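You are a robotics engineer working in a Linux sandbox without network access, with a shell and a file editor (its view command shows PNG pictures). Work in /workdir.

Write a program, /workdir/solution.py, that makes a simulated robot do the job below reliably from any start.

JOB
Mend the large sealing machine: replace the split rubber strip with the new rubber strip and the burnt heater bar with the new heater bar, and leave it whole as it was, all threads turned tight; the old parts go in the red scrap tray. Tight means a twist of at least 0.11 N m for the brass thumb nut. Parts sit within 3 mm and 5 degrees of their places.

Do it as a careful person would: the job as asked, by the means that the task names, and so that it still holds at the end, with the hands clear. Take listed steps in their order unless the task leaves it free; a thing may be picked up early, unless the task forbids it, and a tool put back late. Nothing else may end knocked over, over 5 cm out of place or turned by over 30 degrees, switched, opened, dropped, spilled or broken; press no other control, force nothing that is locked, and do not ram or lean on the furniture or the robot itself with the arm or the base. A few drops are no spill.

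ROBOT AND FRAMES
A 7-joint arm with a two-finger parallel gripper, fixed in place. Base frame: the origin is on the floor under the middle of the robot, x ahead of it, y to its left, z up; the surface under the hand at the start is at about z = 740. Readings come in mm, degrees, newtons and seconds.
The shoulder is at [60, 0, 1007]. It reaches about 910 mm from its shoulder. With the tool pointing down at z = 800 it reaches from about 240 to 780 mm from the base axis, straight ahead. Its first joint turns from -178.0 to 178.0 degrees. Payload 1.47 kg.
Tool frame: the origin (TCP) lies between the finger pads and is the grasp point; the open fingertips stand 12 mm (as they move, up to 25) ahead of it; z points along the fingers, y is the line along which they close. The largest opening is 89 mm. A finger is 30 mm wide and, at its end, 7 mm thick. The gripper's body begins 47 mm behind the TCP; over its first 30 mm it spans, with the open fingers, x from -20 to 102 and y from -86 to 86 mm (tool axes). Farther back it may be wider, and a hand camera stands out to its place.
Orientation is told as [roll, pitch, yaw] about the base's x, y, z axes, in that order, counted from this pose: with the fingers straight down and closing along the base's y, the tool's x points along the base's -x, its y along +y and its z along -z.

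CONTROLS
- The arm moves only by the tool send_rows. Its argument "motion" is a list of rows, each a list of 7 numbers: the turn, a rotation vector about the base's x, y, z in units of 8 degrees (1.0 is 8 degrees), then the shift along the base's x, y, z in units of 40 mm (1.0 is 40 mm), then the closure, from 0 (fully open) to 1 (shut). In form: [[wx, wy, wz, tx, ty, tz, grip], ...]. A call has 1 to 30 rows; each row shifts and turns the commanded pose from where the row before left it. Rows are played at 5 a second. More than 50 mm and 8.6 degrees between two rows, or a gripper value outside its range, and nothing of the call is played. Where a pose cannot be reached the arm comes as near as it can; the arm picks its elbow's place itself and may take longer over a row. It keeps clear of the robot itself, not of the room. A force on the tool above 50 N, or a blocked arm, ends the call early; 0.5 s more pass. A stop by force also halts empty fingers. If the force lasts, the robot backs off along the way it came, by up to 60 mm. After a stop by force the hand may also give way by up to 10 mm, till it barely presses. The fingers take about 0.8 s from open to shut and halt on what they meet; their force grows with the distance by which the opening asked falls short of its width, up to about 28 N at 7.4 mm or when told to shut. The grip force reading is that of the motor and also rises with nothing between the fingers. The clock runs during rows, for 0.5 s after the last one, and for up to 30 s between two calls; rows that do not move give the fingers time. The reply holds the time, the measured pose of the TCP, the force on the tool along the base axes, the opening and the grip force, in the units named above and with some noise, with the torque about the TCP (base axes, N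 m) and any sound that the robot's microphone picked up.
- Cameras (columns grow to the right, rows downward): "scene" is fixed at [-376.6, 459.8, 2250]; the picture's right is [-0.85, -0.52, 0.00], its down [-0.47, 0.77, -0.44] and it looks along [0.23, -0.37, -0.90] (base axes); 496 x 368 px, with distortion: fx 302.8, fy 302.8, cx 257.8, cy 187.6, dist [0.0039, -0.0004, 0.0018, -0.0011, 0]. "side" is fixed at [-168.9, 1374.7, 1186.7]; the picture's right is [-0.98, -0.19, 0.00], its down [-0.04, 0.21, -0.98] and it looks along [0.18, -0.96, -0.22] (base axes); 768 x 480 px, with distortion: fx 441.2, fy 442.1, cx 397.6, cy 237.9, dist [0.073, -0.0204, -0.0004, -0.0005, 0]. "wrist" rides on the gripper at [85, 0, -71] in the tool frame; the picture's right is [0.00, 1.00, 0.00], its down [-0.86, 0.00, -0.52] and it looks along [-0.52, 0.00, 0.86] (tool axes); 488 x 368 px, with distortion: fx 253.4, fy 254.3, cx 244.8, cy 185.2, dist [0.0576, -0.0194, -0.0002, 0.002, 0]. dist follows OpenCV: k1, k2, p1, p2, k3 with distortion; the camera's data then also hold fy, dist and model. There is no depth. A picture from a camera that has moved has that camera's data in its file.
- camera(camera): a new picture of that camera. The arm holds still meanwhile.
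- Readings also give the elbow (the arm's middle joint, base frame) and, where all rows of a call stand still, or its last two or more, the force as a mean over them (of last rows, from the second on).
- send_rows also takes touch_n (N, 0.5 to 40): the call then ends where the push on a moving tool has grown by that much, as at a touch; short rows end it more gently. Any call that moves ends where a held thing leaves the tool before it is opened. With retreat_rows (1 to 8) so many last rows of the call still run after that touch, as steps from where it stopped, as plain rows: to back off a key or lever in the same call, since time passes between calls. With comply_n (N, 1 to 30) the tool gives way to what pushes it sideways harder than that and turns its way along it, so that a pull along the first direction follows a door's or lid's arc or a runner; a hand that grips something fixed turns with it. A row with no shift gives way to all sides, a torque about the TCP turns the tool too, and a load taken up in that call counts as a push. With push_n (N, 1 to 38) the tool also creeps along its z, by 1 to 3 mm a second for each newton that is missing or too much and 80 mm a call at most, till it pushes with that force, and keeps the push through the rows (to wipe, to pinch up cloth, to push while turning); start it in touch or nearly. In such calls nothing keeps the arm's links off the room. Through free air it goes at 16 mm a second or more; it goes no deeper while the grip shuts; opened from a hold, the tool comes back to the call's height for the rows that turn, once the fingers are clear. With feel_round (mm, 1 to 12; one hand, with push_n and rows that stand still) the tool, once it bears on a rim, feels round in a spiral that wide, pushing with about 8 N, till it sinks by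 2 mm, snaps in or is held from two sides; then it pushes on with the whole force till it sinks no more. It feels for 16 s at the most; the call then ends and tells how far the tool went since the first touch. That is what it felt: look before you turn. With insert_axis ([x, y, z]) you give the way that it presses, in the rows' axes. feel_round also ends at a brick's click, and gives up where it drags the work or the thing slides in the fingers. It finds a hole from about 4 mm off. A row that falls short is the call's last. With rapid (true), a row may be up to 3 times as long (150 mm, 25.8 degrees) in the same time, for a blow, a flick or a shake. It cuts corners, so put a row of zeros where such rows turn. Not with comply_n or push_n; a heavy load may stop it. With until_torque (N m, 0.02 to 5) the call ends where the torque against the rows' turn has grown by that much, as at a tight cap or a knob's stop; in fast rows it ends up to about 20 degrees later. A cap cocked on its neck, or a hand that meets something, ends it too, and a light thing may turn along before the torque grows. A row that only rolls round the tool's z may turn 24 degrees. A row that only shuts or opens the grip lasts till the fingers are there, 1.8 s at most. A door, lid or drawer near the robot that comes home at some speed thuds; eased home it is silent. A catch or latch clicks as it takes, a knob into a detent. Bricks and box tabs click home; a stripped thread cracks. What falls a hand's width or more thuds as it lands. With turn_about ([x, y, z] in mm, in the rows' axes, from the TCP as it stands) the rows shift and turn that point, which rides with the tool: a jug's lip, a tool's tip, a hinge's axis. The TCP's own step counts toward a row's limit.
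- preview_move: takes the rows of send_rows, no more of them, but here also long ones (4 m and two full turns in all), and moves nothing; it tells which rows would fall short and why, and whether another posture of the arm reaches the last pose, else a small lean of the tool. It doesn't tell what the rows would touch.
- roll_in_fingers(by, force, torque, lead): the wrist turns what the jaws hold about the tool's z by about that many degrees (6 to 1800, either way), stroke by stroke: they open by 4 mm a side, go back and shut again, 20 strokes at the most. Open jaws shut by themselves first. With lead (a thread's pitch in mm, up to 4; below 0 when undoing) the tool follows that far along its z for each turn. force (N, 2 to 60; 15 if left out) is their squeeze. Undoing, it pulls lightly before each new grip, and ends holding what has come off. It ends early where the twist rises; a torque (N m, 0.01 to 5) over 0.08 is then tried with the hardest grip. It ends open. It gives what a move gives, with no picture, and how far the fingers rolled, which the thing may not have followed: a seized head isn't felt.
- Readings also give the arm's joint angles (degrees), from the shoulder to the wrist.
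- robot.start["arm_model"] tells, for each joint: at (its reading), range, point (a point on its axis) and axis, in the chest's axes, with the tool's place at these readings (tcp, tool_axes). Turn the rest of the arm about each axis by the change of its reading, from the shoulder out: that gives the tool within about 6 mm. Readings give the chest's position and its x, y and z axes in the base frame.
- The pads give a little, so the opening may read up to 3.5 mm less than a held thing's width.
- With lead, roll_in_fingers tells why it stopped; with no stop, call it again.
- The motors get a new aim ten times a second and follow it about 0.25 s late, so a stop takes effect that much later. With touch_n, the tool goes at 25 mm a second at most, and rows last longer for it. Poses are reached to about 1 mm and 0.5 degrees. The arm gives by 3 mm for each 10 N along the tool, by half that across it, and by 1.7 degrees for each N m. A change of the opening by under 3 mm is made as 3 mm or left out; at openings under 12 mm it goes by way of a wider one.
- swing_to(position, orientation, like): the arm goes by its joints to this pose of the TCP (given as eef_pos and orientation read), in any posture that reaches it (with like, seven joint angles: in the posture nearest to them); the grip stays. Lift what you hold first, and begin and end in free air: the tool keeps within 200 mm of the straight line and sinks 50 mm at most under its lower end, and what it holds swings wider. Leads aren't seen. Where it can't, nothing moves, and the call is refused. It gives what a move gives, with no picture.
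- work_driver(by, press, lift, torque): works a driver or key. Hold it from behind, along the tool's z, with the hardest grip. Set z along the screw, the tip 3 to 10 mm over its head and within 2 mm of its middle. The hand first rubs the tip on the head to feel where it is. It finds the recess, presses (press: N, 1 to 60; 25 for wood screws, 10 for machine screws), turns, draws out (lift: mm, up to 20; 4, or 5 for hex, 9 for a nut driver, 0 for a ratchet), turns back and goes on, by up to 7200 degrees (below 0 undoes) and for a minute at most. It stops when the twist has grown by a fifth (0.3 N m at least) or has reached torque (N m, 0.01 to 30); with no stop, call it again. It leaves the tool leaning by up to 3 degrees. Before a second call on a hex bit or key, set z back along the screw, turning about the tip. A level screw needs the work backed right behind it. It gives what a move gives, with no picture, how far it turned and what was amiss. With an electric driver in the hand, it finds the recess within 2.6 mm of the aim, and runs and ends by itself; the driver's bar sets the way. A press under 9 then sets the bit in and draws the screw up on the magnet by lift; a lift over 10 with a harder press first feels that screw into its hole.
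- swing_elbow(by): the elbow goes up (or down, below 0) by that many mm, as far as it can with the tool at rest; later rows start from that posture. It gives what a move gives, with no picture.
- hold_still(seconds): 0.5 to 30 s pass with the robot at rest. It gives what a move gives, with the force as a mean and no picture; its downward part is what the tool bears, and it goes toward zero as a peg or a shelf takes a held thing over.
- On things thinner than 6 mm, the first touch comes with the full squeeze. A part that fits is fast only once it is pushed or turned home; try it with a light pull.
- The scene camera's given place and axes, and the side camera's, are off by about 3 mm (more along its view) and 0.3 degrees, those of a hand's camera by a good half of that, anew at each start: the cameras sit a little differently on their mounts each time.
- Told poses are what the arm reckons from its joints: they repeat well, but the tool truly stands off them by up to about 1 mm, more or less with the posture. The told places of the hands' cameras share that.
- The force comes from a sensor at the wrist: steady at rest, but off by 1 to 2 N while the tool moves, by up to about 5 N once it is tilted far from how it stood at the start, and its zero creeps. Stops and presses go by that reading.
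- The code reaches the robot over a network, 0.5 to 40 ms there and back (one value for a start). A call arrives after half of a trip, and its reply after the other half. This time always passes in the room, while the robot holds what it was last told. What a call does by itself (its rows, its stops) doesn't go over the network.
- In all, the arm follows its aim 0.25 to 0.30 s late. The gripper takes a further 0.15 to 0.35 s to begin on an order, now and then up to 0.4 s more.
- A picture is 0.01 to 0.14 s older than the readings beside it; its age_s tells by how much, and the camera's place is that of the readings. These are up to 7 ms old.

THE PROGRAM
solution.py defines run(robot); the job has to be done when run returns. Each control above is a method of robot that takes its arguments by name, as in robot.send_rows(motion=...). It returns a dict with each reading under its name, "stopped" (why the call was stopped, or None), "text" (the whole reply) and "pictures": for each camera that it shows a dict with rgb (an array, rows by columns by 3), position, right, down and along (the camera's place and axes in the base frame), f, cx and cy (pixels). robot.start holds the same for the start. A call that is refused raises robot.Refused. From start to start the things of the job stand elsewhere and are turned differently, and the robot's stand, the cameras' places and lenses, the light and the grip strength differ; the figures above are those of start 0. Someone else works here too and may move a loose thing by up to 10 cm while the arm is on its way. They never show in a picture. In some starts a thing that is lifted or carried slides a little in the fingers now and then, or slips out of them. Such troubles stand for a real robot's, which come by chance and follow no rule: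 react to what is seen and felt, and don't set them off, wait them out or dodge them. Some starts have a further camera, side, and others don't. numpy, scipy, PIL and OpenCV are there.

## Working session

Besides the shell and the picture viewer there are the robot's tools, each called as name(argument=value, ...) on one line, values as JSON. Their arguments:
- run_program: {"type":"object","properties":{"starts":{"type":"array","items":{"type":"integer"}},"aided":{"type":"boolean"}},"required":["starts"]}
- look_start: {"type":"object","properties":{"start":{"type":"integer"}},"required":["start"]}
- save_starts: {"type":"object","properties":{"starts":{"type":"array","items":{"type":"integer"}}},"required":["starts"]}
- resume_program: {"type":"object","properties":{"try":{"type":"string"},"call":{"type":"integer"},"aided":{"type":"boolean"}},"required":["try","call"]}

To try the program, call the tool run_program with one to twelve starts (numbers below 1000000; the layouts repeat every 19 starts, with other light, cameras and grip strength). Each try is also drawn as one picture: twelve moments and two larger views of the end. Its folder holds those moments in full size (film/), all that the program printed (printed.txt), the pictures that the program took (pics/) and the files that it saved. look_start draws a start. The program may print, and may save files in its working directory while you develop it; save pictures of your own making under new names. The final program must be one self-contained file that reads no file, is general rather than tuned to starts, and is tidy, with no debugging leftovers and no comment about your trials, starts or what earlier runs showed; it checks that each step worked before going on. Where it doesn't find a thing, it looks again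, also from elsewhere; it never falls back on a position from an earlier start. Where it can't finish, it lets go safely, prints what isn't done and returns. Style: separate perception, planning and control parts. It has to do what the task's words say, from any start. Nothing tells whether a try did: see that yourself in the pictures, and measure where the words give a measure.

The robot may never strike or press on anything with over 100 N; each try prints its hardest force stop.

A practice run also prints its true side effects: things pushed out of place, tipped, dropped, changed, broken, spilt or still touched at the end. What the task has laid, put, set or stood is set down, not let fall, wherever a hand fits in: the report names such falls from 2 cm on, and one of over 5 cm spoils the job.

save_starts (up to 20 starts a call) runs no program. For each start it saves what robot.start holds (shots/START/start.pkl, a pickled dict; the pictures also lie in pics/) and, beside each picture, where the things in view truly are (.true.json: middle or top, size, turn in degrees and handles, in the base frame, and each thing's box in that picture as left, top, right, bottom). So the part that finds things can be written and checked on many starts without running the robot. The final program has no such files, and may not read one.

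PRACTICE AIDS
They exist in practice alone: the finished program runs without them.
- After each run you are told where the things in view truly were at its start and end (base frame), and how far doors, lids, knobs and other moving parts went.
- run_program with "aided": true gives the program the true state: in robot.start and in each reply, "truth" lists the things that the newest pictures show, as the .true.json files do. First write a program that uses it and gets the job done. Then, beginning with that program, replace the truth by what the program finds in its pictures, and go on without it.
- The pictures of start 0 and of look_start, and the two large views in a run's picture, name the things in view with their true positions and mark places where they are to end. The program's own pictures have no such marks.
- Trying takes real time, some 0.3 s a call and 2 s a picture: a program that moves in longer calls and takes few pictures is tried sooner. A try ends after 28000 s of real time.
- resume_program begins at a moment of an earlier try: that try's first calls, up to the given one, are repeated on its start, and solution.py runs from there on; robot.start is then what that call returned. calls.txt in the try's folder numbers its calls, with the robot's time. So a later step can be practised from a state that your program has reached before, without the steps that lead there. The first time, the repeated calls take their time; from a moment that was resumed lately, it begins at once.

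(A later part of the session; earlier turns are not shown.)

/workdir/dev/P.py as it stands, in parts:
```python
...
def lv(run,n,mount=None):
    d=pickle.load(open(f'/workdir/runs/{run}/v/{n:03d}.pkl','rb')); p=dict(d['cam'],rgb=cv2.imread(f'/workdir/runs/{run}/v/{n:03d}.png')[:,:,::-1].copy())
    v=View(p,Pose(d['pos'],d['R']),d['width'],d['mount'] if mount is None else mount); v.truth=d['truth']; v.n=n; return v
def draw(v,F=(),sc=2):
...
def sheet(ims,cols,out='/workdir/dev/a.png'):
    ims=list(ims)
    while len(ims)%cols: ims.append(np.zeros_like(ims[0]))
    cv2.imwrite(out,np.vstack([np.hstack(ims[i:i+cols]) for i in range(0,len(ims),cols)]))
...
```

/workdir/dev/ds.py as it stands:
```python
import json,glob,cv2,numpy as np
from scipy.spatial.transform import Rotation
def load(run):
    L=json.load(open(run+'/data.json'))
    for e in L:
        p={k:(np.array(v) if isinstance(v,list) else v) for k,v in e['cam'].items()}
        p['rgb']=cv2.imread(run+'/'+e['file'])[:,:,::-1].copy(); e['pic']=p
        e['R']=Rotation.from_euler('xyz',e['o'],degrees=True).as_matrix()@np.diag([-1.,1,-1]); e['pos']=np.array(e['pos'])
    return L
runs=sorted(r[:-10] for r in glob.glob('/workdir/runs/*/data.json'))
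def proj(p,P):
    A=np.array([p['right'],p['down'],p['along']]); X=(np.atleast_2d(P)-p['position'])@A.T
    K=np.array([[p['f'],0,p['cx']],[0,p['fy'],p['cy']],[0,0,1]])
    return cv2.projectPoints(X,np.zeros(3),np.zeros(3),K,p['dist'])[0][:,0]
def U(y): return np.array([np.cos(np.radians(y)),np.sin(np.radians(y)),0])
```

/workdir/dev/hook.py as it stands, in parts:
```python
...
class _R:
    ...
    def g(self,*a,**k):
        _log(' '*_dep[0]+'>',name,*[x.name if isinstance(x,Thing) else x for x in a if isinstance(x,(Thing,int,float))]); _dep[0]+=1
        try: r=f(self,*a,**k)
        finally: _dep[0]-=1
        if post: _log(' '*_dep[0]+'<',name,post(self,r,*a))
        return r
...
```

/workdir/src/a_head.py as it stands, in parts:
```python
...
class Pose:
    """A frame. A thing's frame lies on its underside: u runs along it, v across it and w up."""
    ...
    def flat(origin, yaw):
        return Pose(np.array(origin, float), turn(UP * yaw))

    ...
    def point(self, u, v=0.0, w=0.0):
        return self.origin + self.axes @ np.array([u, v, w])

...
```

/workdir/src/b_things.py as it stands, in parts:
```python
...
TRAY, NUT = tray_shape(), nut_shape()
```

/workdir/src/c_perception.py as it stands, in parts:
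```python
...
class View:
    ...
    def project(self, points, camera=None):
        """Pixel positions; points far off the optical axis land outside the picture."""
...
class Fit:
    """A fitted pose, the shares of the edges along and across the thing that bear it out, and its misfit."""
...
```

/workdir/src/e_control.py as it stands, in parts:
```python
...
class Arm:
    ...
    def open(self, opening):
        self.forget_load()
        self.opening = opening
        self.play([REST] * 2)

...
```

```bash
cd /workdir && cat dev/hook.py dev/P.py; cat runs/017_start6/printed.txt | head -30; grep -n '^[<>]' runs/017_start6/log.txt | head -5; wc -l runs/017_start*/log.txt
```

```text
# ================= DEV HOOK (not part of the final program)
import pickle as _pk, os as _os, traceback as _tb, builtins as _b
_L=open('log.txt','w'); _T={}; _cnt=[0]; _nv=[0]; _dep=[0]
def _log(*a): _b.print(*a,file=_L); _L.flush()
def print(*a): _b.print(*a); _log('PRINT',*a)
def _f(v,n=1): return ' '.join(f'{x:.{n}f}' for x in np.ravel(v))
def _upd(r):
    n={}
    for t in r.get('truth',[]):
        if 'yaw' in t: n.setdefault(t['name'],[]).append(t)
    _T.update(n)
_NAMES={'new strip':'new rubber strip','split strip':'split rubber strip','new heater bar':'new heater bar','burnt heater bar':'burnt heater bar','thumb nut':'brass thumb nut','scrap tray':'red scrap tray','machine':'large vacuum sealer'}
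def _true(thing,p):
    ts=_T.get(_NAMES[thing.name],[])
    if not ts: return ''
    t=min(ts,key=lambda t:span(t['centre'],p)); return f"TRUE {_f(t['centre'],0)} y{t['yaw']:g} t{t['tilt']} {_f(t['foot_top_z'],0)}"
class _R:
    def __init__(s,r): s.r=r; s.start=r.start; s.Refused=r.Refused; _upd(r.start); s.arm=None
    def _show(s,l,tag):
        _cnt[0]+=1; _upd(l)
        ex={k:v for k,v in l.items() if k not in('clock','eef_pos','orientation','wrist_force','ft_torque','width','grip_force','joint angles','stopped','text','pictures','elbow','chest position','chest axes','truth','arm_model',"joints allow a turn about the tool's z of",'mean force') and not k.startswith('stopped')}
        a=s.arm; tr=_true(a.load,l['eef_pos']) if a and a.load else ''
        _log(' '*_dep[0]+f". #{_cnt[0]} {tag} t{l['clock']:.0f} p {_f(l['eef_pos'])} o {_f(l['orientation'])} F {_f(l['wrist_force'])} T {_f(l['ft_torque'],2)} w {l['width']} q7 {l['joint angles'][6]:.0f}",(l['stopped'] or '')[:45],ex or '',tr)
        return l
    def send_rows(s,motion,**k):
        m=np.array(motion); return s._show(s.r.send_rows(motion=motion,**k),f"{len(m)}r d[{_f(m[:,3:6].sum(0)*40)}]"+''.join(f' {a[:5]}' for a in k))
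    def swing_to(s,**k): return s._show(s.r.swing_to(**k),'swing')
    def camera(s,**k):
        r=s.r.camera(**k); _cnt[0]+=1; _upd(r); return r
def _wrap(cls,name,post=None):
    f=getattr(cls,name)
    def g(self,*a,**k):
        _log(' '*_dep[0]+'>',name,*[x.name if isinstance(x,Thing) else x for x in a if isinstance(x,(Thing,int,float))]); _dep[0]+=1
        try: r=f(self,*a,**k)
        finally: _dep[0]-=1
        if post: _log(' '*_dep[0]+'<',name,post(self,r,*a))
        return r
    setattr(cls,name,g)
for _n in [n for n in vars(Job) if not n.startswith('_') and n not in('steps','persist','grip_nut','reach_down','touch_deck')]: _wrap(Job,_n)
for _n in('discover','find','refind_machine'): _wrap(Bench,_n)
_wrap(Bench,'find_machine',lambda s,r,*a:f"mount {_f(s.arm.mount,2)} {_f(s.machine.pose.origin) if s.machine.pose else None}")
_wrap(Bench,'machine_here',lambda s,r,*a:f"local {_f(r.within(s.machine.pose).origin,2)} {r.within(s.machine.pose).yaw:.2f}")
_ps=lambda s:f"{s.name} {_f(s.pose.origin)} y{s.pose.yaw:.1f} foot {s.shape.foot} {_true(s,s.pose.origin)}" if s.pose else 'none'
_wrap(Thing,'spot',lambda s,r,*a:f"{r} "+_ps(s)); _wrap(Thing,'follow',lambda s,r,*a:f"{r:.1f} "+_ps(s))
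_fit=fit
def fit(shape,views,guess,doubt,*a,**k):
    r=_fit(shape,views,guess,doubt,*a,**k); x=''
    if doubt is IN_FINGERS:
        h=r.pose.within(views[0].tool); x=f"held {_f(h.origin,2)} pitch {np.degrees(h.axes[2,0]*h.axes[0,0]):.2f} yaw {np.degrees(h.axes[1,0]*h.axes[0,0]):.2f} was {_f(guess.within(views[0].tool).origin,2)}"
    _log(' '*_dep[0]+f"  fit v{views[-1].n} n{len(views)} foot{shape.foot} {r.along:.2f} {r.across:.2f} m{r.misfit:.2f} z{r.pose.origin[2]:.1f}",x); return r
_look=Arm.look
def _lk(self):
    v=_look(self); _nv[0]+=1; v.n=_nv[0]; _os.makedirs('v',exist_ok=True)
    cv2.imwrite(f'v/{v.n:03d}.png',v.picture['rgb'][:,:,::-1])
    _pk.dump(dict(cam={k:x for k,x in v.picture.items() if k!='rgb'},pos=v.tool.origin,R=v.tool.axes,width=self.state['width'],mount=self.mount.copy(),truth=dict(_T),call=_cnt[0]),open(f'v/{v.n:03d}.pkl','wb')); _log(' '*_dep[0]+f'  view {v.n}'); return v
Arm.look=_lk
_ai=Arm.__init__
def _init(self,robot): _ai(self,robot); robot.arm=self
Arm.__init__=_init
_run=run
def run(robot):
    try: _run(_R(robot))
    except Exception: _log(_tb.format_exc()); raise
import sys,glob,pickle; sys.path.insert(0,'/workdir/dev')
exec(''.join(open(f).read() for f in sorted(glob.glob('/workdir/src/[a-f]_*.py'))))
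from ds import load,runs
def mk(e,mount): return View(e['pic'],Pose(e['pos'],e['R']),e['width'],mount)
def lv(run,n,mount=None):
    d=pickle.load(open(f'/workdir/runs/{run}/v/{n:03d}.pkl','rb')); p=dict(d['cam'],rgb=cv2.imread(f'/workdir/runs/{run}/v/{n:03d}.png')[:,:,::-1].copy())
    v=View(p,Pose(d['pos'],d['R']),d['width'],d['mount'] if mount is None else mount); v.truth=d['truth']; v.n=n; return v
def draw(v,F=(),sc=2):
    im=(255*(v.rgb[:,:,::-1]/255)**.7).astype(np.uint8).copy(); im[v.clear==0]=im[v.clear==0]//2+np.uint8([60,0,0])
    im=cv2.resize(im,None,fx=sc,fy=sc,interpolation=cv2.INTER_CUBIC)
    for f in (F if isinstance(F,(list,tuple)) else [F]):
        for o in f.shape.outlines:
            e=find_edges(v,o,f.pose,2.0)
            if not e: continue
            q=v.project(f.pose.place(e.points)); m=e.misses(f.pose)
            for p,ok,d in zip(q,e.found,m): cv2.circle(im,tuple(int(x) for x in((p+.5)*sc-.5).round()),1 if sc>2 else 0,(0,255,0) if ok and abs(d)<.5 else (0,255,255) if ok and abs(d)<1 else (0,0,255),-1)
    return im
def sheet(ims,cols,out='/workdir/dev/a.png'):
    ims=list(ims)
    while len(ims)%cols: ims.append(np.zeros_like(ims[0]))
    cv2.imwrite(out,np.vstack([np.hstack(ims[i:i+cols]) for i in range(0,len(ims),cols)]))
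np.set_printoptions(precision=2,suppress=True,linewidth=200)
the thumb nut was not seen at rest
the thumb nut was not seen at rest
the thumb nut was not seen at rest
the thumb nut was not seen at rest
the thumb nut was not seen at rest
Gave up, as the thumb nut was not seen at rest. Not done: put back the second nut; tighten the second nut.
1:> discover
57:> pry_out_strip
77:> scrap split strip -30
91:> fit_strip
193:> undo_nut 1
  1127 runs/017_start2/log.txt
  1862 runs/017_start3/log.txt
   946 runs/017_start6/log.txt
  3935 total
```

View /workdir/start0/pics/000_scene.png

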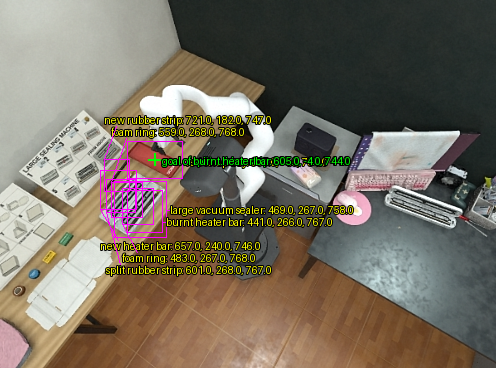

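```bash
cd /workdir && grep -n '^[<>]' runs/017_start6/log.txt; awk 'NR>=400 && NR<=600' runs/017_start6/log.txt | grep -v '2r d\[0.0 0.0 0.0\]' | grep -v 'view' | cut -c1-210 | sed -n 1,130p
```

```text
1:> discover
57:> pry_out_strip
77:> scrap split strip -30
91:> fit_strip
193:> undo_nut 1
254:> undo_nut -1
319:> lift_out_bar
334:> scrap burnt heater bar 20
348:> fit_bar
405:> start_nut 1
444:> tighten_nut 1
497:> start_nut -1
585:> start_nut -1
673:> start_nut -1
761:> start_nut -1
856:> start_nut -1
945:> withdraw
  . #282 2r d[0.0 0.0 -2.0] t505 p 384.1 178.5 798.1 o 0.2 0.0 -98.0 F -3.9 -1.7 10.7 T -0.09 0.10 0.00 w 0.0 q7 -53   
  . #283 2r d[0.0 0.0 -2.0] t506 p 384.1 178.5 798.0 o 0.2 0.0 -98.0 F -6.0 -3.1 15.9 T -0.08 0.14 -0.01 w 0.0 q7 -53   
  . #284 2r d[0.0 0.0 4.8] t507 p 384.1 178.5 798.1 o 0.2 0.0 -98.0 F -0.9 -0.4 3.4 T -0.04 0.03 0.00 w 0.0 q7 -53   
  . #285 2r d[-0.2 0.0 10.2] t508 p 383.8 178.5 806.6 o 0.2 0.1 -98.1 F -0.2 -0.3 0.0 T 0.05 -0.02 0.01 w 0.0 q7 -54   
  . #286 2r d[0.1 0.0 1.7] t509 p 383.9 178.2 808.7 o -0.5 0.1 -98.0 F -0.1 0.1 0.0 T -0.02 -0.01 0.00 w 0.0 q7 -55   
> start_nut 1
 > pick_nut thumb nut
  . #288 7r d[35.8 -49.1 21.6] t513 p 420.0 129.1 830.4 o 0.0 -0.2 -98.2 F -0.3 -0.1 0.3 T 0.01 -0.04 0.01 w 26.8 q7 -63   
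  > follow
     fit v27 n1 foot0 1.00 0.88 m0.69 z764.0 
     fit v27 n1 foot0 1.00 0.88 m0.69 z764.0 
  < follow 0.6 thumb nut 419.7 128.5 764.0 y-97.8 foot 0 TRUE 420 129 773 y-99 t0 764 783
  . #291 2r d[-0.2 0.0 -0.1] t515 p 419.8 129.0 830.4 o 0.4 0.1 -98.1 F -0.4 -0.3 0.1 T 0.03 -0.08 0.00 w 26.8 q7 -63   
  > follow
     fit v28 n1 foot0 1.00 0.91 m0.65 z764.0 
     fit v28 n2 foot0 1.00 0.89 m0.69 z764.0 
  < follow 0.3 thumb nut 419.7 128.7 764.0 y-97.4 foot 0 TRUE 420 129 773 y-99 t0 764 783
  . #294 2r d[-0.1 -0.4 -18.1] t517 p 419.0 128.8 812.4 o -0.3 0.2 -98.2 F -0.4 -0.2 0.2 T 0.03 -0.06 0.00 w 26.8 q7 -63   
  . #295 10r d[0.0 0.0 -12.1] touch t519 p 419.4 129.2 800.7 o -0.3 0.2 -98.1 F -0.4 -0.2 0.2 T 0.02 -0.06 0.00 w 26.8 q7 -62   
  . #298 17r d[-0.2 -0.5 -0.5] t526 p 419.8 128.9 800.6 o 0.0 -0.1 171.8 F -0.4 -0.2 0.3 T 0.03 -0.06 0.01 w 26.4 q7 28   
  . #300 3r d[0.0 0.0 12.0] t529 p 419.7 128.7 812.7 o 0.0 -0.1 171.8 F -0.3 -0.3 -0.2 T 0.05 -0.04 -0.01 w 20.7 q7 28   TRUE 419 129 786 y-99 t0 776 795
 > look_at_stud 1
  . #301 7r d[-41.7 8.2 17.3] t531 p 378.1 136.8 829.6 o 0.0 -0.1 171.8 F -0.3 -0.1 -0.4 T 0.02 -0.05 0.01 w 20.7 q7 28   TRUE 378 137 803 y-99 t0 793 812
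  > machine_here
     fit v29 n1 foot0 1.00 1.00 m0.10 z740.1 
  < machine_here local 0.02 -0.03 0.00 -0.07
 . #304 30r d[-0.8 0.4 -11.8] t538 p 377.2 137.0 818.2 o 0.2 0.0 -16.5 F -0.5 -0.2 0.0 T 0.02 -0.08 0.00 w 20.7 q7 -140   TRUE 378 137 791 y73 t0 782 801
 . #305 1r d[0.0 0.0 0.0] t539 p 377.2 137.1 818.1 o 0.2 0.0 -16.5 F -0.5 -0.2 0.0 T 0.03 -0.08 0.01 w 20.7 q7 -140   TRUE 378 137 791 y73 t0 782 801
 . #306 2r d[0.2 0.0 -3.3] t540 p 377.4 137.0 814.4 o 0.2 0.0 -16.5 F -0.5 -0.1 0.0 T 0.01 -0.07 0.01 w 20.7 q7 -140   TRUE 378 137 787 y73 t0 778 797
 . #307 21r d[0.0 0.0 -11.6] touch t544 p 377.1 137.1 804.9 o 0.2 0.0 -16.5 F -0.3 0.0 0.2 T 0.01 -0.05 0.02 w 20.7 q7 -140 stopped in row 18: the force on the tool chan  TRUE 378 137 778 y73 t0 768 787
 . #308 2r d[0.0 0.0 -1.2] t545 p 377.2 137.1 804.9 o 0.1 0.1 -16.5 F -2.9 -1.5 3.8 T -0.02 0.00 0.02 w 20.7 q7 -140   TRUE 378 137 778 y73 t0 768 787
 . #309 13r d[0.0 0.0 -0.5] t548 p 377.3 136.8 804.4 o -0.1 0.1 63.1 F -1.4 -4.0 4.3 T -0.05 0.05 0.00 w 20.7 q7 138   TRUE 378 137 777 y152 t0 768 787
 . #310 7r d[0.0 0.0 4.0] touch t550 p 377.4 136.7 804.4 o 0.0 0.1 63.4 F -1.0 -0.9 -0.5 T 0.00 -0.04 0.00 w 20.7 q7 138 stopped in row 5: the force on the tool chang  TRUE 378 137 777 y152 t0 768 787
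> tighten_nut 1
 . #313 13r d[0.0 0.0 0.0] t555 p 377.7 137.7 804.3 o 0.0 0.1 -16.6 F -0.1 -0.1 0.2 T 0.01 -0.01 -0.01 w 29.6 q7 -140   
 . #314 2r d[0.2 -0.8 -2.0] t556 p 377.5 136.2 802.2 o 0.0 0.1 -16.7 F -0.3 0.0 0.1 T -0.01 -0.04 0.01 w 29.6 q7 -140   
 . #316 13r d[0.0 0.0 -0.5] until t561 p 377.7 137.2 801.7 o 0.3 -0.1 63.1 F -2.1 3.1 0.5 T -0.02 -0.11 0.00 w 20.7 q7 138   
 . #318 13r d[0.0 0.0 0.0] t566 p 377.9 136.6 802.1 o 0.0 -0.2 -16.8 F -0.6 0.1 0.5 T -0.01 -0.09 0.01 w 29.3 q7 -140   
 . #320 13r d[0.0 0.0 -0.5] until t571 p 377.6 137.7 801.6 o 0.0 -0.3 63.2 F -1.4 3.0 0.4 T 0.02 -0.12 0.02 w 20.7 q7 138   
 . #322 13r d[0.0 0.0 0.0] t575 p 377.9 136.8 802.3 o 0.0 0.0 -16.5 F -0.6 0.3 0.1 T -0.06 -0.09 0.00 w 28.9 q7 -140   
 . #324 13r d[0.0 0.0 -0.5] until t580 p 377.6 137.1 802.0 o 0.0 -0.2 63.1 F -2.3 3.2 0.4 T -0.02 -0.09 0.02 w 20.7 q7 138   
 . #326 13r d[0.0 0.0 0.0] t585 p 377.7 136.8 802.4 o 0.0 0.1 -16.8 F -0.4 0.3 0.3 T -0.05 -0.06 0.02 w 29.6 q7 -140   
 . #328 13r d[0.0 0.0 -0.5] until t591 p 377.5 137.0 801.9 o 0.0 0.0 63.3 F 0.2 0.4 0.2 T 0.00 -0.10 -0.02 w 20.7 q7 138   
 . #330 13r d[0.0 0.0 0.0] t596 p 377.4 136.7 802.2 o 0.0 0.0 -16.9 F -0.4 0.0 0.5 T 0.00 -0.07 0.00 w 29.6 q7 -140   
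 . #332 13r d[0.0 0.0 -0.5] until t604 p 377.5 136.8 801.8 o 0.2 0.1 62.9 F 1.3 0.4 0.3 T 0.02 -0.04 0.00 w 20.7 q7 138   
 . #334 13r d[0.0 0.0 0.0] t609 p 377.7 136.7 802.4 o 0.1 -0.1 -16.6 F -0.4 0.3 0.5 T -0.04 -0.07 0.01 w 29.6 q7 -141   
 . #336 13r d[0.0 0.0 -0.5] until t615 p 377.7 137.0 801.9 o 0.2 -0.2 63.5 F 1.6 0.6 -2.2 T 0.03 -0.08 -0.02 w 20.7 q7 137   
 . #338 13r d[0.0 0.0 0.0] t620 p 377.6 136.8 802.6 o -0.1 0.0 -16.7 F -0.2 -0.1 0.3 T 0.01 -0.03 0.00 w 29.3 q7 -140   
 . #340 13r d[0.0 0.0 -0.5] until t626 p 377.2 137.1 802.3 o -0.1 -0.3 153.7 F -0.7 0.2 0.7 T -0.01 -0.06 -0.03 w 20.7 q7 47 stopped in row 10: the torque grew by the amo  
 . #342 1r d[0.0 0.0 0.0] t628 p 377.2 137.1 802.3 o -0.1 -0.3 145.6 F -0.7 0.2 0.7 T -0.04 -0.10 -0.02 w 20.7 q7 55   
 . #343 1r d[0.0 0.0 0.0] t629 p 377.2 137.1 802.3 o -0.1 -0.3 145.6 F -0.7 0.4 0.5 T -0.10 -0.11 -0.03 w 20.7 q7 55   
 . #345 1r d[0.0 0.0 0.0] t630 p 377.2 137.1 802.3 o -0.1 -0.3 137.5 F 0.1 0.6 0.7 T -0.02 0.00 0.07 w 20.7 q7 63   
 . #346 1r d[0.0 0.0 0.0] t631 p 377.2 137.1 802.3 o -0.1 -0.3 137.5 F 0.3 0.7 0.4 T -0.10 0.05 0.10 w 20.7 q7 63   
 . #348 1r d[0.0 0.0 0.0] t633 p 377.2 137.1 802.3 o -0.1 -0.2 129.6 F -1.3 -0.3 0.9 T 0.04 -0.22 0.04 w 20.7 q7 71   
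 . #349 1r d[0.0 0.0 0.0] t634 p 377.2 137.1 802.3 o -0.1 -0.2 129.6 F -1.2 -0.5 0.9 T 0.09 -0.21 0.01 w 20.7 q7 71   
 . #351 1r d[0.0 0.0 0.0] t636 p 377.1 137.4 802.3 o -0.1 -0.3 121.8 F -1.0 1.0 0.5 T 0.10 -0.15 0.06 w 20.7 q7 79   
 . #352 1r d[0.0 0.0 0.0] t636 p 377.1 137.4 802.3 o -0.1 -0.3 121.8 F -1.6 1.0 0.6 T 0.09 -0.16 0.03 w 20.7 q7 79   
 . #354 1r d[0.0 0.0 0.0] t638 p 377.2 137.2 802.3 o -0.2 -0.3 113.8 F -0.6 -0.3 1.1 T -0.12 -0.04 0.12 w 20.7 q7 87   
 . #355 1r d[0.0 0.0 0.0] t639 p 377.2 137.2 802.3 o -0.2 -0.3 113.8 F 0.5 0.2 0.4 T -0.10 0.02 0.09 w 20.7 q7 87   
 . #357 1r d[0.0 0.0 0.0] t641 p 377.2 137.4 802.3 o -0.2 -0.3 106.0 F -0.2 0.7 0.4 T -0.04 -0.01 0.05 w 20.3 q7 95   
 . #358 1r d[0.0 0.0 0.0] t642 p 377.2 137.4 802.3 o -0.2 -0.3 105.9 F 0.5 1.2 0.4 T 0.07 -0.04 0.10 w 20.3 q7 95   
 . #360 1r d[0.0 0.0 0.0] t643 p 377.3 137.6 802.3 o -0.2 -0.3 97.9 F 0.5 1.3 0.1 T 0.03 0.04 0.11 w 20.7 q7 103   
 . #361 1r d[0.0 0.0 0.0] t644 p 377.3 137.6 802.3 o -0.2 -0.3 97.9 F -1.8 0.4 1.7 T 0.02 -0.21 0.17 w 20.7 q7 103   
 . #363 2r d[0.0 0.0 15.0] t646 p 377.4 137.4 817.7 o -0.2 -0.3 97.3 F -0.5 0.3 0.2 T -0.04 -0.07 -0.01 w 29.6 q7 102   
> start_nut -1
 > pick_nut thumb nut
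  . #365 25r d[77.3 237.1 13.0] t654 p 453.7 374.2 830.0 o 0.1 0.2 171.7 F -0.3 0.1 0.5 T -0.02 -0.06 0.01 w 26.8 q7 67   
  > follow
     fit v30 n1 foot0 0.30 0.78 m2.95 z764.2 
  < follow inf thumb nut 454.6 374.4 764.2 y-98.1 foot 0 TRUE 454 374 773 y-33 t0 764 783
  > find thumb nut
   . #368 30r d[6.3 -63.5 130.0] t661 p 459.9 310.9 960.6 o -0.1 -0.1 -46.3 F -0.2 0.0 0.4 T -0.01 -0.02 0.00 w 26.8 q7 -77   
   . #369 1r d[0.0 0.0 0.0] t662 p 460.0 310.9 960.5 o -0.1 0.0 -46.3 F -0.1 -0.1 0.5 T 0.01 -0.02 0.00 w 26.8 q7 -77   
   > spot 200
      fit v31 n1 foot0 1.00 1.00 m0.07 z761.4 
   < spot True thumb nut 454.7 374.5 761.4 y-0.0 foot 0 TRUE 454 374 773 y-33 t0 764 783
  . #372 30r d[-5.4 63.6 -132.8] t670 p 454.9 374.5 828.0 o 0.1 -0.1 171.9 F -0.4 0.3 0.5 T -0.05 -0.06 0.00 w 26.4 q7 65   
  > follow
     fit v32 n1 foot0 0.32 0.66 m3.10 z765.5 
  < follow inf thumb nut 454.7 374.5 761.4 y-0.0 foot 0 TRUE 454 374 773 y-33 t0 764 783
  > find thumb nut
   . #375 30r d[5.2 -63.8 132.1] t677 p 459.7 310.5 959.4 o 0.2 0.1 -46.5 F -0.2 0.3 0.6 T -0.05 -0.03 0.00 w 26.8 q7 -80   
   . #376 1r d[0.0 0.0 0.0] t678 p 459.8 310.5 959.3 o 0.2 0.1 -46.5 F -0.3 0.4 0.7 T -0.06 -0.05 -0.01 w 26.8 q7 -80   
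   > spot 200
      fit v33 n1 foot0 1.00 1.00 m0.13 z760.6 
   < spot True thumb nut 454.7 374.4 760.6 y-0.1 foot 0 TRUE 454 374 773 y-33 t0 764 783
  . #379 30r d[-5.2 63.9 -132.4] t686 p 454.9 374.9 827.2 o -0.3 0.0 171.8 F -0.2 0.3 0.4 T -0.05 -0.05 0.01 w 26.8 q7 64   
  > follow
     fit v34 n1 foot0 0.45 0.50 m3.33 z763.8 
  < follow inf thumb nut 454.7 374.4 760.6 y-0.1 foot 0 TRUE 454 374 773 y-33 t0 764 783
  > find thumb nut
   . #382 30r d[5.1 -64.2 132.8] t694 p 459.5 310.6 959.8 o 0.1 -0.1 -46.5 F -0.3 0.3 0.1 T -0.06 -0.04 0.01 w 26.8 q7 -83   
   . #383 1r d[0.0 0.0 0.0] t694 p 459.6 310.7 959.7 o 0.1 -0.1 -46.5 F -0.1 0.5 0.3 T -0.08 -0.02 0.01 w 26.8 q7 -83   
   > spot 200
      fit v35 n1 foot0 1.00 1.00 m0.11 z760.3 
   < spot True thumb nut 455.0 374.5 760.3 y-0.0 foot 0 TRUE 454 374 773 y-33 t0 764 783
  . #386 30r d[-4.5 63.9 -133.1] t702 p 455.7 374.4 827.0 o 0.0 0.0 171.8 F -0.1 0.4 0.3 T -0.05 -0.01 0.01 w 26.8 q7 63   
  > follow
     fit v36 n1 foot0 0.50 0.72 m2.68 z764.8 
  < follow inf thumb nut 455.0 374.5 760.3 y-0.0 foot 0 TRUE 454 374 773 y-33 t0 764 783
  > find thumb nut
   . #389 30r d[4.6 -63.7 133.0] t710 p 460.0 310.7 959.3 o 0.2 0.1 -46.4 F 0.0 0.2 0.4 T -0.03 0.00 0.00 w 26.4 q7 -86   
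   . #390 1r d[0.0 0.0 0.0] t710 p 460.0 310.7 959.1 o 0.1 0.1 -46.4 F -0.2 0.2 0.2 T -0.03 -0.02 0.00 w 26.4 q7 -86   
   > spot 200
      fit v37 n1 foot0 1.00 1.00 m0.15 z759.3 
   < spot True thumb nut 455.1 374.5 759.3 y-0.1 foot 0 TRUE 454 374 773 y-33 t0 764 783
  . #393 30r d[-5.0 63.9 -133.5] t718 p 454.7 374.9 826.1 o -0.1 0.0 171.9 F -0.1 0.3 0.5 T -0.03 -0.01 0.01 w 26.8 q7 61   
  > follow
     fit v38 n1 foot0 0.45 0.72 m2.81 z764.7 
  < follow inf thumb nut 455.1 374.5 759.3 y-0.1 foot 0 TRUE 454 374 773 y-33 t0 764 783
  > find thumb nut
   . #396 30r d[5.8 -64.2 133.8] t726 p 460.6 310.8 959.3 o 0.0 0.2 -46.7 F -0.2 0.4 0.5 T -0.06 -0.03 -0.01 w 26.8 q7 -87   
   . #397 1r d[0.0 0.0 0.0] t727 p 460.6 310.7 959.1 o 0.0 0.2 -46.7 F -0.2 0.4 0.7 T -0.06 -0.02 0.00 w 26.8 q7 -87   
   > spot 200
      fit v39 n1 foot0 1.00 1.00 m0.13 z759.5 
   < spot True thumb nut 454.8 374.1 759.5 y-0.0 foot 0 TRUE 454 374 773 y-33 t0 764 783
  . #400 30r d[-5.8 63.4 -133.4] t734 p 454.8 374.1 825.9 o -0.1 -0.4 172.2 F 0.0 0.4 0.6 T -0.07 0.00 0.00 w 26.8 q7 59   
  > follow
     fit v40 n1 foot0 0.41 0.50 m3.50 z764.8 
  < follow inf thumb nut 454.8 374.1 759.5 y-0.0 foot 0 TRUE 454 374 773 y-33 t0 764 783
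  > find thumb nut
   . #403 30r d[5.4 -63.8 134.0] t742 p 460.3 310.6 960.2 o -0.2 0.2 -46.6 F 0.0 0.2 0.4 T -0.03 0.00 0.01 w 26.8 q7 -88   
   . #404 1r d[0.0 0.0 0.0] t743 p 460.3 310.5 960.0 o -0.2 0.2 -46.6 F -0.3 0.2 0.4 T -0.03 -0.05 0.01 w 26.8 q7 -88   
   > spot 200
      fit v41 n1 foot0 1.00 1.00 m0.06 z759.4 
   < spot True thumb nut 454.9 374.5 759.4 y-0.0 foot 0 TRUE 454 374 773 y-33 t0 764 783
PRINT the thumb nut was not seen at rest
> start_nut -1
 > pick_nut thumb nut
  . #408 30r d[-5.6 64.0 -134.3] t752 p 454.4 374.1 825.3 o 0.4 -0.1 171.7 F -0.1 0.4 0.1 T -0.06 -0.01 0.00 w 26.8 q7 58   
```

```bash
cd /workdir && cat > dev/t7.py <<'E'
exec(open('/workdir/dev/P.py').read())
ims=[]
for n,c in((27,(419.7,128.7)),(30,(454.6,374.4)),(32,(454.6,374.4)),(31,(454.6,374.4))):
    v=lv('017_start6',n); g=Pose.flat((*c,764),0); f=Fit(NUT,g)
    q=v.project(g.point(0,0,13)[None])[0].astype(int)
    for im in (draw(v,[f],4),cv2.resize(np.clip(v.tones['yellow']*200+100,0,255).astype(np.uint8),None,fx=4,fy=4)[...,None].repeat(3,2)):
        ims.append(im[max(q[1]*4-160,0):q[1]*4+160,q[0]*4-160:q[0]*4+160])
sheet(ims,4)
E
python dev/t7.py
```

```text
(no output)
```

View /workdir/dev/a.png

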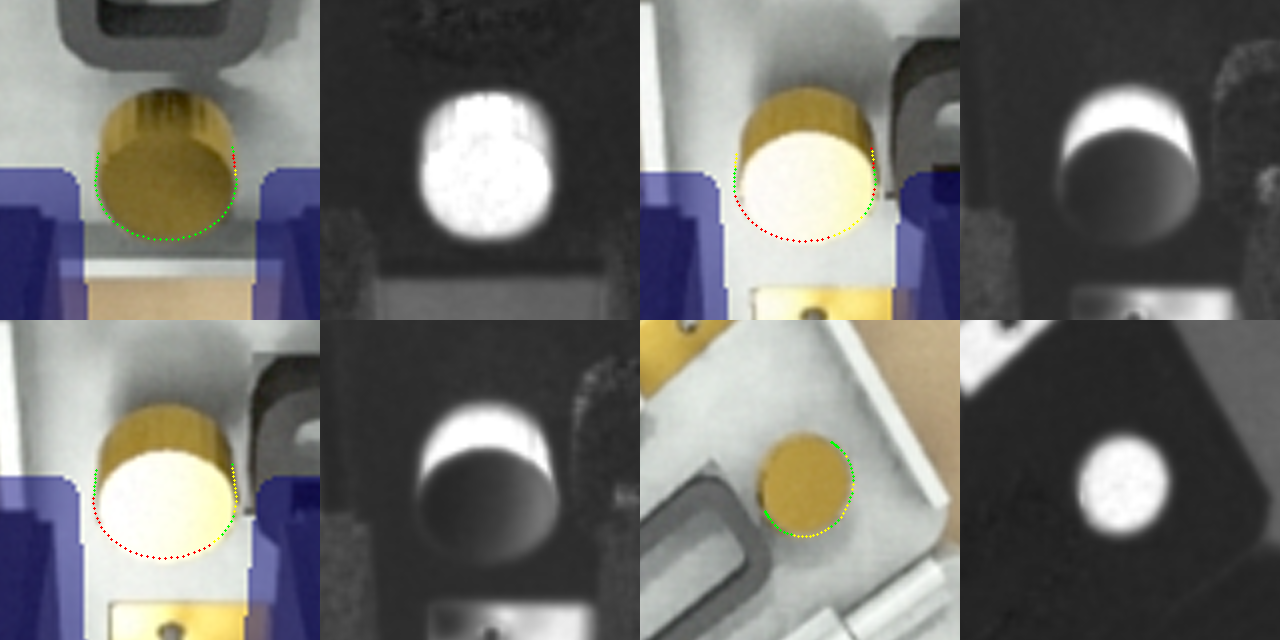

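```bash
cd /workdir && grep -n 'PRINT' runs/017_start2/log.txt runs/017_start3/log.txt; n=$(grep -n 'slipped' runs/017_start2/log.txt | head -1 | cut -d: -f1); awk -v a=$((n-22)) -v b=$((n+45)) 'NR>=a && NR<=b' runs/017_start2/log.txt | grep -v 'view' | cut -c1-200
```

```text
runs/017_start2/log.txt:362:PRINT the new strip slipped from the fingers
runs/017_start2/log.txt:629:PRINT the new strip was not seen at rest
runs/017_start2/log.txt:794:PRINT the new strip was not seen at rest
runs/017_start2/log.txt:959:PRINT the new strip was not seen at rest
runs/017_start2/log.txt:1124:PRINT the new strip was not seen at rest
runs/017_start2/log.txt:1125:PRINT Gave up, as the new strip was not seen at rest. Not done: fit the new strip; undo the first nut; undo the second nut; take out the burnt bar; scrap the burnt bar; fit the new bar; put back the first nut; tighten the first nut; put back the second nut; tighten the second nut.
runs/017_start3/log.txt:168:PRINT something is in the fingers' way
runs/017_start3/log.txt:615:PRINT the new bar does not lie home
runs/017_start3/log.txt:892:PRINT the new heater bar was not seen at rest
runs/017_start3/log.txt:1288:PRINT the new heater bar was not seen at rest
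runs/017_start3/log.txt:1598:PRINT the new heater bar was not seen at rest
runs/017_start3/log.txt:1859:PRINT the new heater bar was not seen at rest
runs/017_start3/log.txt:1860:PRINT Gave up, as the new heater bar was not seen at rest. Not done: fit the new bar; put back the first nut; tighten the first nut; put back the second nut; tighten the second nut.
    fit v32 n1 foot0 0.94 0.90 m0.62 z767.7 held -20.04 -0.01 33.55 pitch -0.28 yaw -0.09 was -19.80 -0.03 33.10
  > machine_here
     fit v32 n1 foot0 1.00 1.00 m0.18 z740.0 
  < machine_here local 1.04 -0.29 0.00 0.32
  . #177 2r d[2.0 1.1 -0.3] t282 p 464.0 198.5 800.9 o -0.3 -0.2 86.2 F -0.4 0.0 -0.5 T 0.01 -0.04 0.00 w 10.8 q7 122   TRUE 466 222 775 y86 t0 768 783
  . #178 4r d[0.1 0.9 0.0] t284 p 463.6 200.2 801.0 o -0.4 0.3 86.2 F -0.2 -0.3 -0.3 T 0.05 -0.02 -0.01 w 10.8 q7 124   TRUE 466 224 775 y86 t0 768 782
  . #179 4r d[0.5 -0.8 -0.1] t285 p 465.1 199.6 801.3 o 0.2 -0.1 86.2 F -0.3 0.1 -0.5 T -0.02 -0.04 0.00 w 10.8 q7 122   TRUE 467 223 775 y86 t0 768 783
  . #180 4r d[-1.0 -0.2 -0.4] t286 p 463.2 199.2 800.5 o -0.3 -0.1 85.7 F 0.1 -0.2 -0.7 T 0.04 0.03 0.00 w 10.8 q7 123   TRUE 465 223 775 y86 t0 767 782
  . #181 4r d[0.9 0.2 0.4] t288 p 464.7 199.5 801.5 o 0.1 0.5 86.4 F 0.0 0.0 -0.6 T 0.00 0.00 0.00 w 10.8 q7 123   TRUE 466 223 775 y86 t0 768 783
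  . #182 4r d[-0.6 -0.1 -0.6] t289 p 463.4 199.4 800.3 o -0.5 -0.4 86.0 F -0.2 -0.3 -0.4 T 0.04 -0.02 0.00 w 10.8 q7 123   TRUE 465 223 775 y86 t1 767 783
  . #183 4r d[0.7 -0.0 0.6] t290 p 464.7 199.3 800.9 o 0.2 0.3 86.0 F -0.2 0.0 -0.3 T 0.01 -0.02 0.00 w 10.8 q7 123   TRUE 466 223 775 y86 t0 768 782
  . #184 4r d[-0.6 0.1 0.0] t292 p 463.9 199.4 801.4 o -0.2 -0.3 86.5 F 0.0 -0.1 -0.4 T 0.01 0.01 0.00 w 10.8 q7 122   TRUE 466 223 776 y86 t0 768 783
 . #185 10r d[0.0 0.0 -8.5] touch t293 p 464.2 199.5 797.3 o -0.2 -0.2 86.5 F -0.3 0.2 0.3 T -0.06 -0.03 -0.01 w 10.8 q7 122 stopped in row 7: the force on the tool chang  TRUE 466 223 771 y86 t0 764 
 . #186 3r d[-0.1 -0.1 4.6] t295 p 463.9 198.9 802.0 o -0.2 -0.2 86.0 F 0.0 -0.2 -0.5 T 0.04 0.01 0.00 w 10.8 q7 123   TRUE 466 223 776 y86 t0 769 784
 > line_up 7
  . #187 2r d[0.0 0.0 0.0] t296 p 463.9 198.9 801.8 o -0.2 -0.2 86.0 F 0.1 -0.2 -0.5 T 0.03 0.02 0.00 w 10.8 q7 123   TRUE 466 223 776 y86 t0 769 784
    fit v33 n1 foot0 0.98 0.68 m1.65 z769.7 held -19.29 0.19 32.20 pitch -1.71 yaw 0.10 was -20.04 -0.01 33.55
  > machine_here
     fit v33 n1 foot0 1.00 0.00 m4.62 z740.0 
   > refind_machine
    . #189 30r d[-119.0 29.1 22.4] t302 p 344.6 228.3 824.1 o 0.1 0.4 -102.2 F -0.2 -0.2 -0.2 T 0.03 -0.02 0.00 w 0.0 q7 -40 stopped in row 30: the held thing left the to  TRUE 351 202 779 y-106 t90 7
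PRINT the new strip slipped from the fingers
> fit_strip
 . #190 2r d[0.0 0.0 0.0] t304 p 344.6 228.3 824.1 o 0.1 0.4 -102.1 F -0.1 -0.1 -0.1 T 0.02 0.01 0.00 w 40.0 q7 -40   
 . #191 8r d[-23.6 -108.9 30.3] t306 p 321.0 119.6 854.2 o -0.1 -0.1 -102.6 F -0.1 -0.3 -0.3 T 0.05 0.00 0.00 w 40.0 q7 -52   
 . #192 2r d[0.0 0.0 0.0] t307 p 321.0 119.7 854.1 o -0.1 -0.1 -102.6 F -0.2 -0.1 -0.2 T 0.02 -0.01 0.00 w 40.0 q7 -52   
 > follow
    fit v34 n1 foot0 0.16 0.62 m3.75 z791.8 
    fit v34 n1 foot1 0.17 0.73 m3.23 z791.7 
    fit v34 n1 foot-1 0.18 0.73 m3.41 z791.7 
    fit v34 n1 foot2 0.14 0.82 m2.66 z791.8 
 < follow inf new strip 340.8 209.6 791.8 y77.7 foot 0 TRUE 351 202 779 y-106 t90 774 785
 > find new strip
  . #194 18r d[17.7 25.9 105.9] t311 p 338.3 144.9 960.8 o 0.2 0.2 -53.0 F -0.1 -0.4 -0.2 T 0.07 0.00 0.00 w 40.0 q7 -96   
  . #195 2r d[0.0 0.0 0.0] t312 p 338.3 144.9 960.7 o 0.2 0.2 -53.1 F -0.2 -0.2 -0.1 T 0.04 -0.01 0.00 w 40.0 q7 -96   
  > spot 200
     fit v35 n1 foot0 0.49 0.32 m4.14 z769.1 
     fit v35 n1 foot1 0.49 0.30 m4.29 z765.0 
     fit v35 n1 foot-1 0.50 0.46 m3.67 z768.0 
     fit v35 n1 foot2 0.49 0.36 m4.10 z770.1 
     fit v35 n1 foot0 0.50 0.41 m3.81 z737.1 
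     fit v35 n1 foot1 0.19 0.48 m4.49 z759.1 
     fit v35 n1 foot-1 0.51 0.40 m3.77 z764.9 
     fit v35 n1 foot2 0.50 0.64 m2.86 z767.1 
     fit v35 n1 foot0 0.26 0.72 m3.08 z761.5 
     fit v35 n1 foot1 0.65 0.89 m1.43 z772.0 
     fit v35 n1 foot-1 0.65 0.86 m1.65 z771.4 
     fit v35 n1 foot2 0.24 0.70 m3.15 z760.7 
     fit v35 n1 foot0 0.65 0.59 m2.85 z764.8 
     fit v35 n1 foot1 0.53 0.65 m2.66 z741.8 
     fit v35 n1 foot-1 0.51 0.71 m2.36 z740.3 
     fit v35 n1 foot2 0.62 0.65 m2.56 z763.8 
     fit v35 n1 foot0 0.02 0.00 m6.70 z740.0 
     fit v35 n1 foot1 0.04 0.00 m6.67 z740.0 
     fit v35 n1 foot-1 0.04 0.00 m6.65 z740.0 
     fit v35 n1 foot2 0.05 0.00 m6.64 z740.0 
     fit v35 n1 foot0 0.57 0.39 m3.74 z740.0 
     fit v35 n1 foot1 0.53 0.33 m4.05 z740.0 
     fit v35 n1 foot-1 0.53 0.29 m4.37 z740.0 
     fit v35 n1 foot2 0.57 0.48 m3.49 z740.0 
     fit v35 n1 foot0 0.58 0.45 m3.58 z740.0 
     fit v35 n1 foot1 0.55 0.30 m4.28 z740.0 
     fit v35 n1 foot-1 0.54 0.39 m3.89 z740.0 
     fit v35 n1 foot2 0.59 0.48 m3.42 z740.0 
     fit v35 n1 foot0 0.59 0.42 m3.71 z740.0 
```

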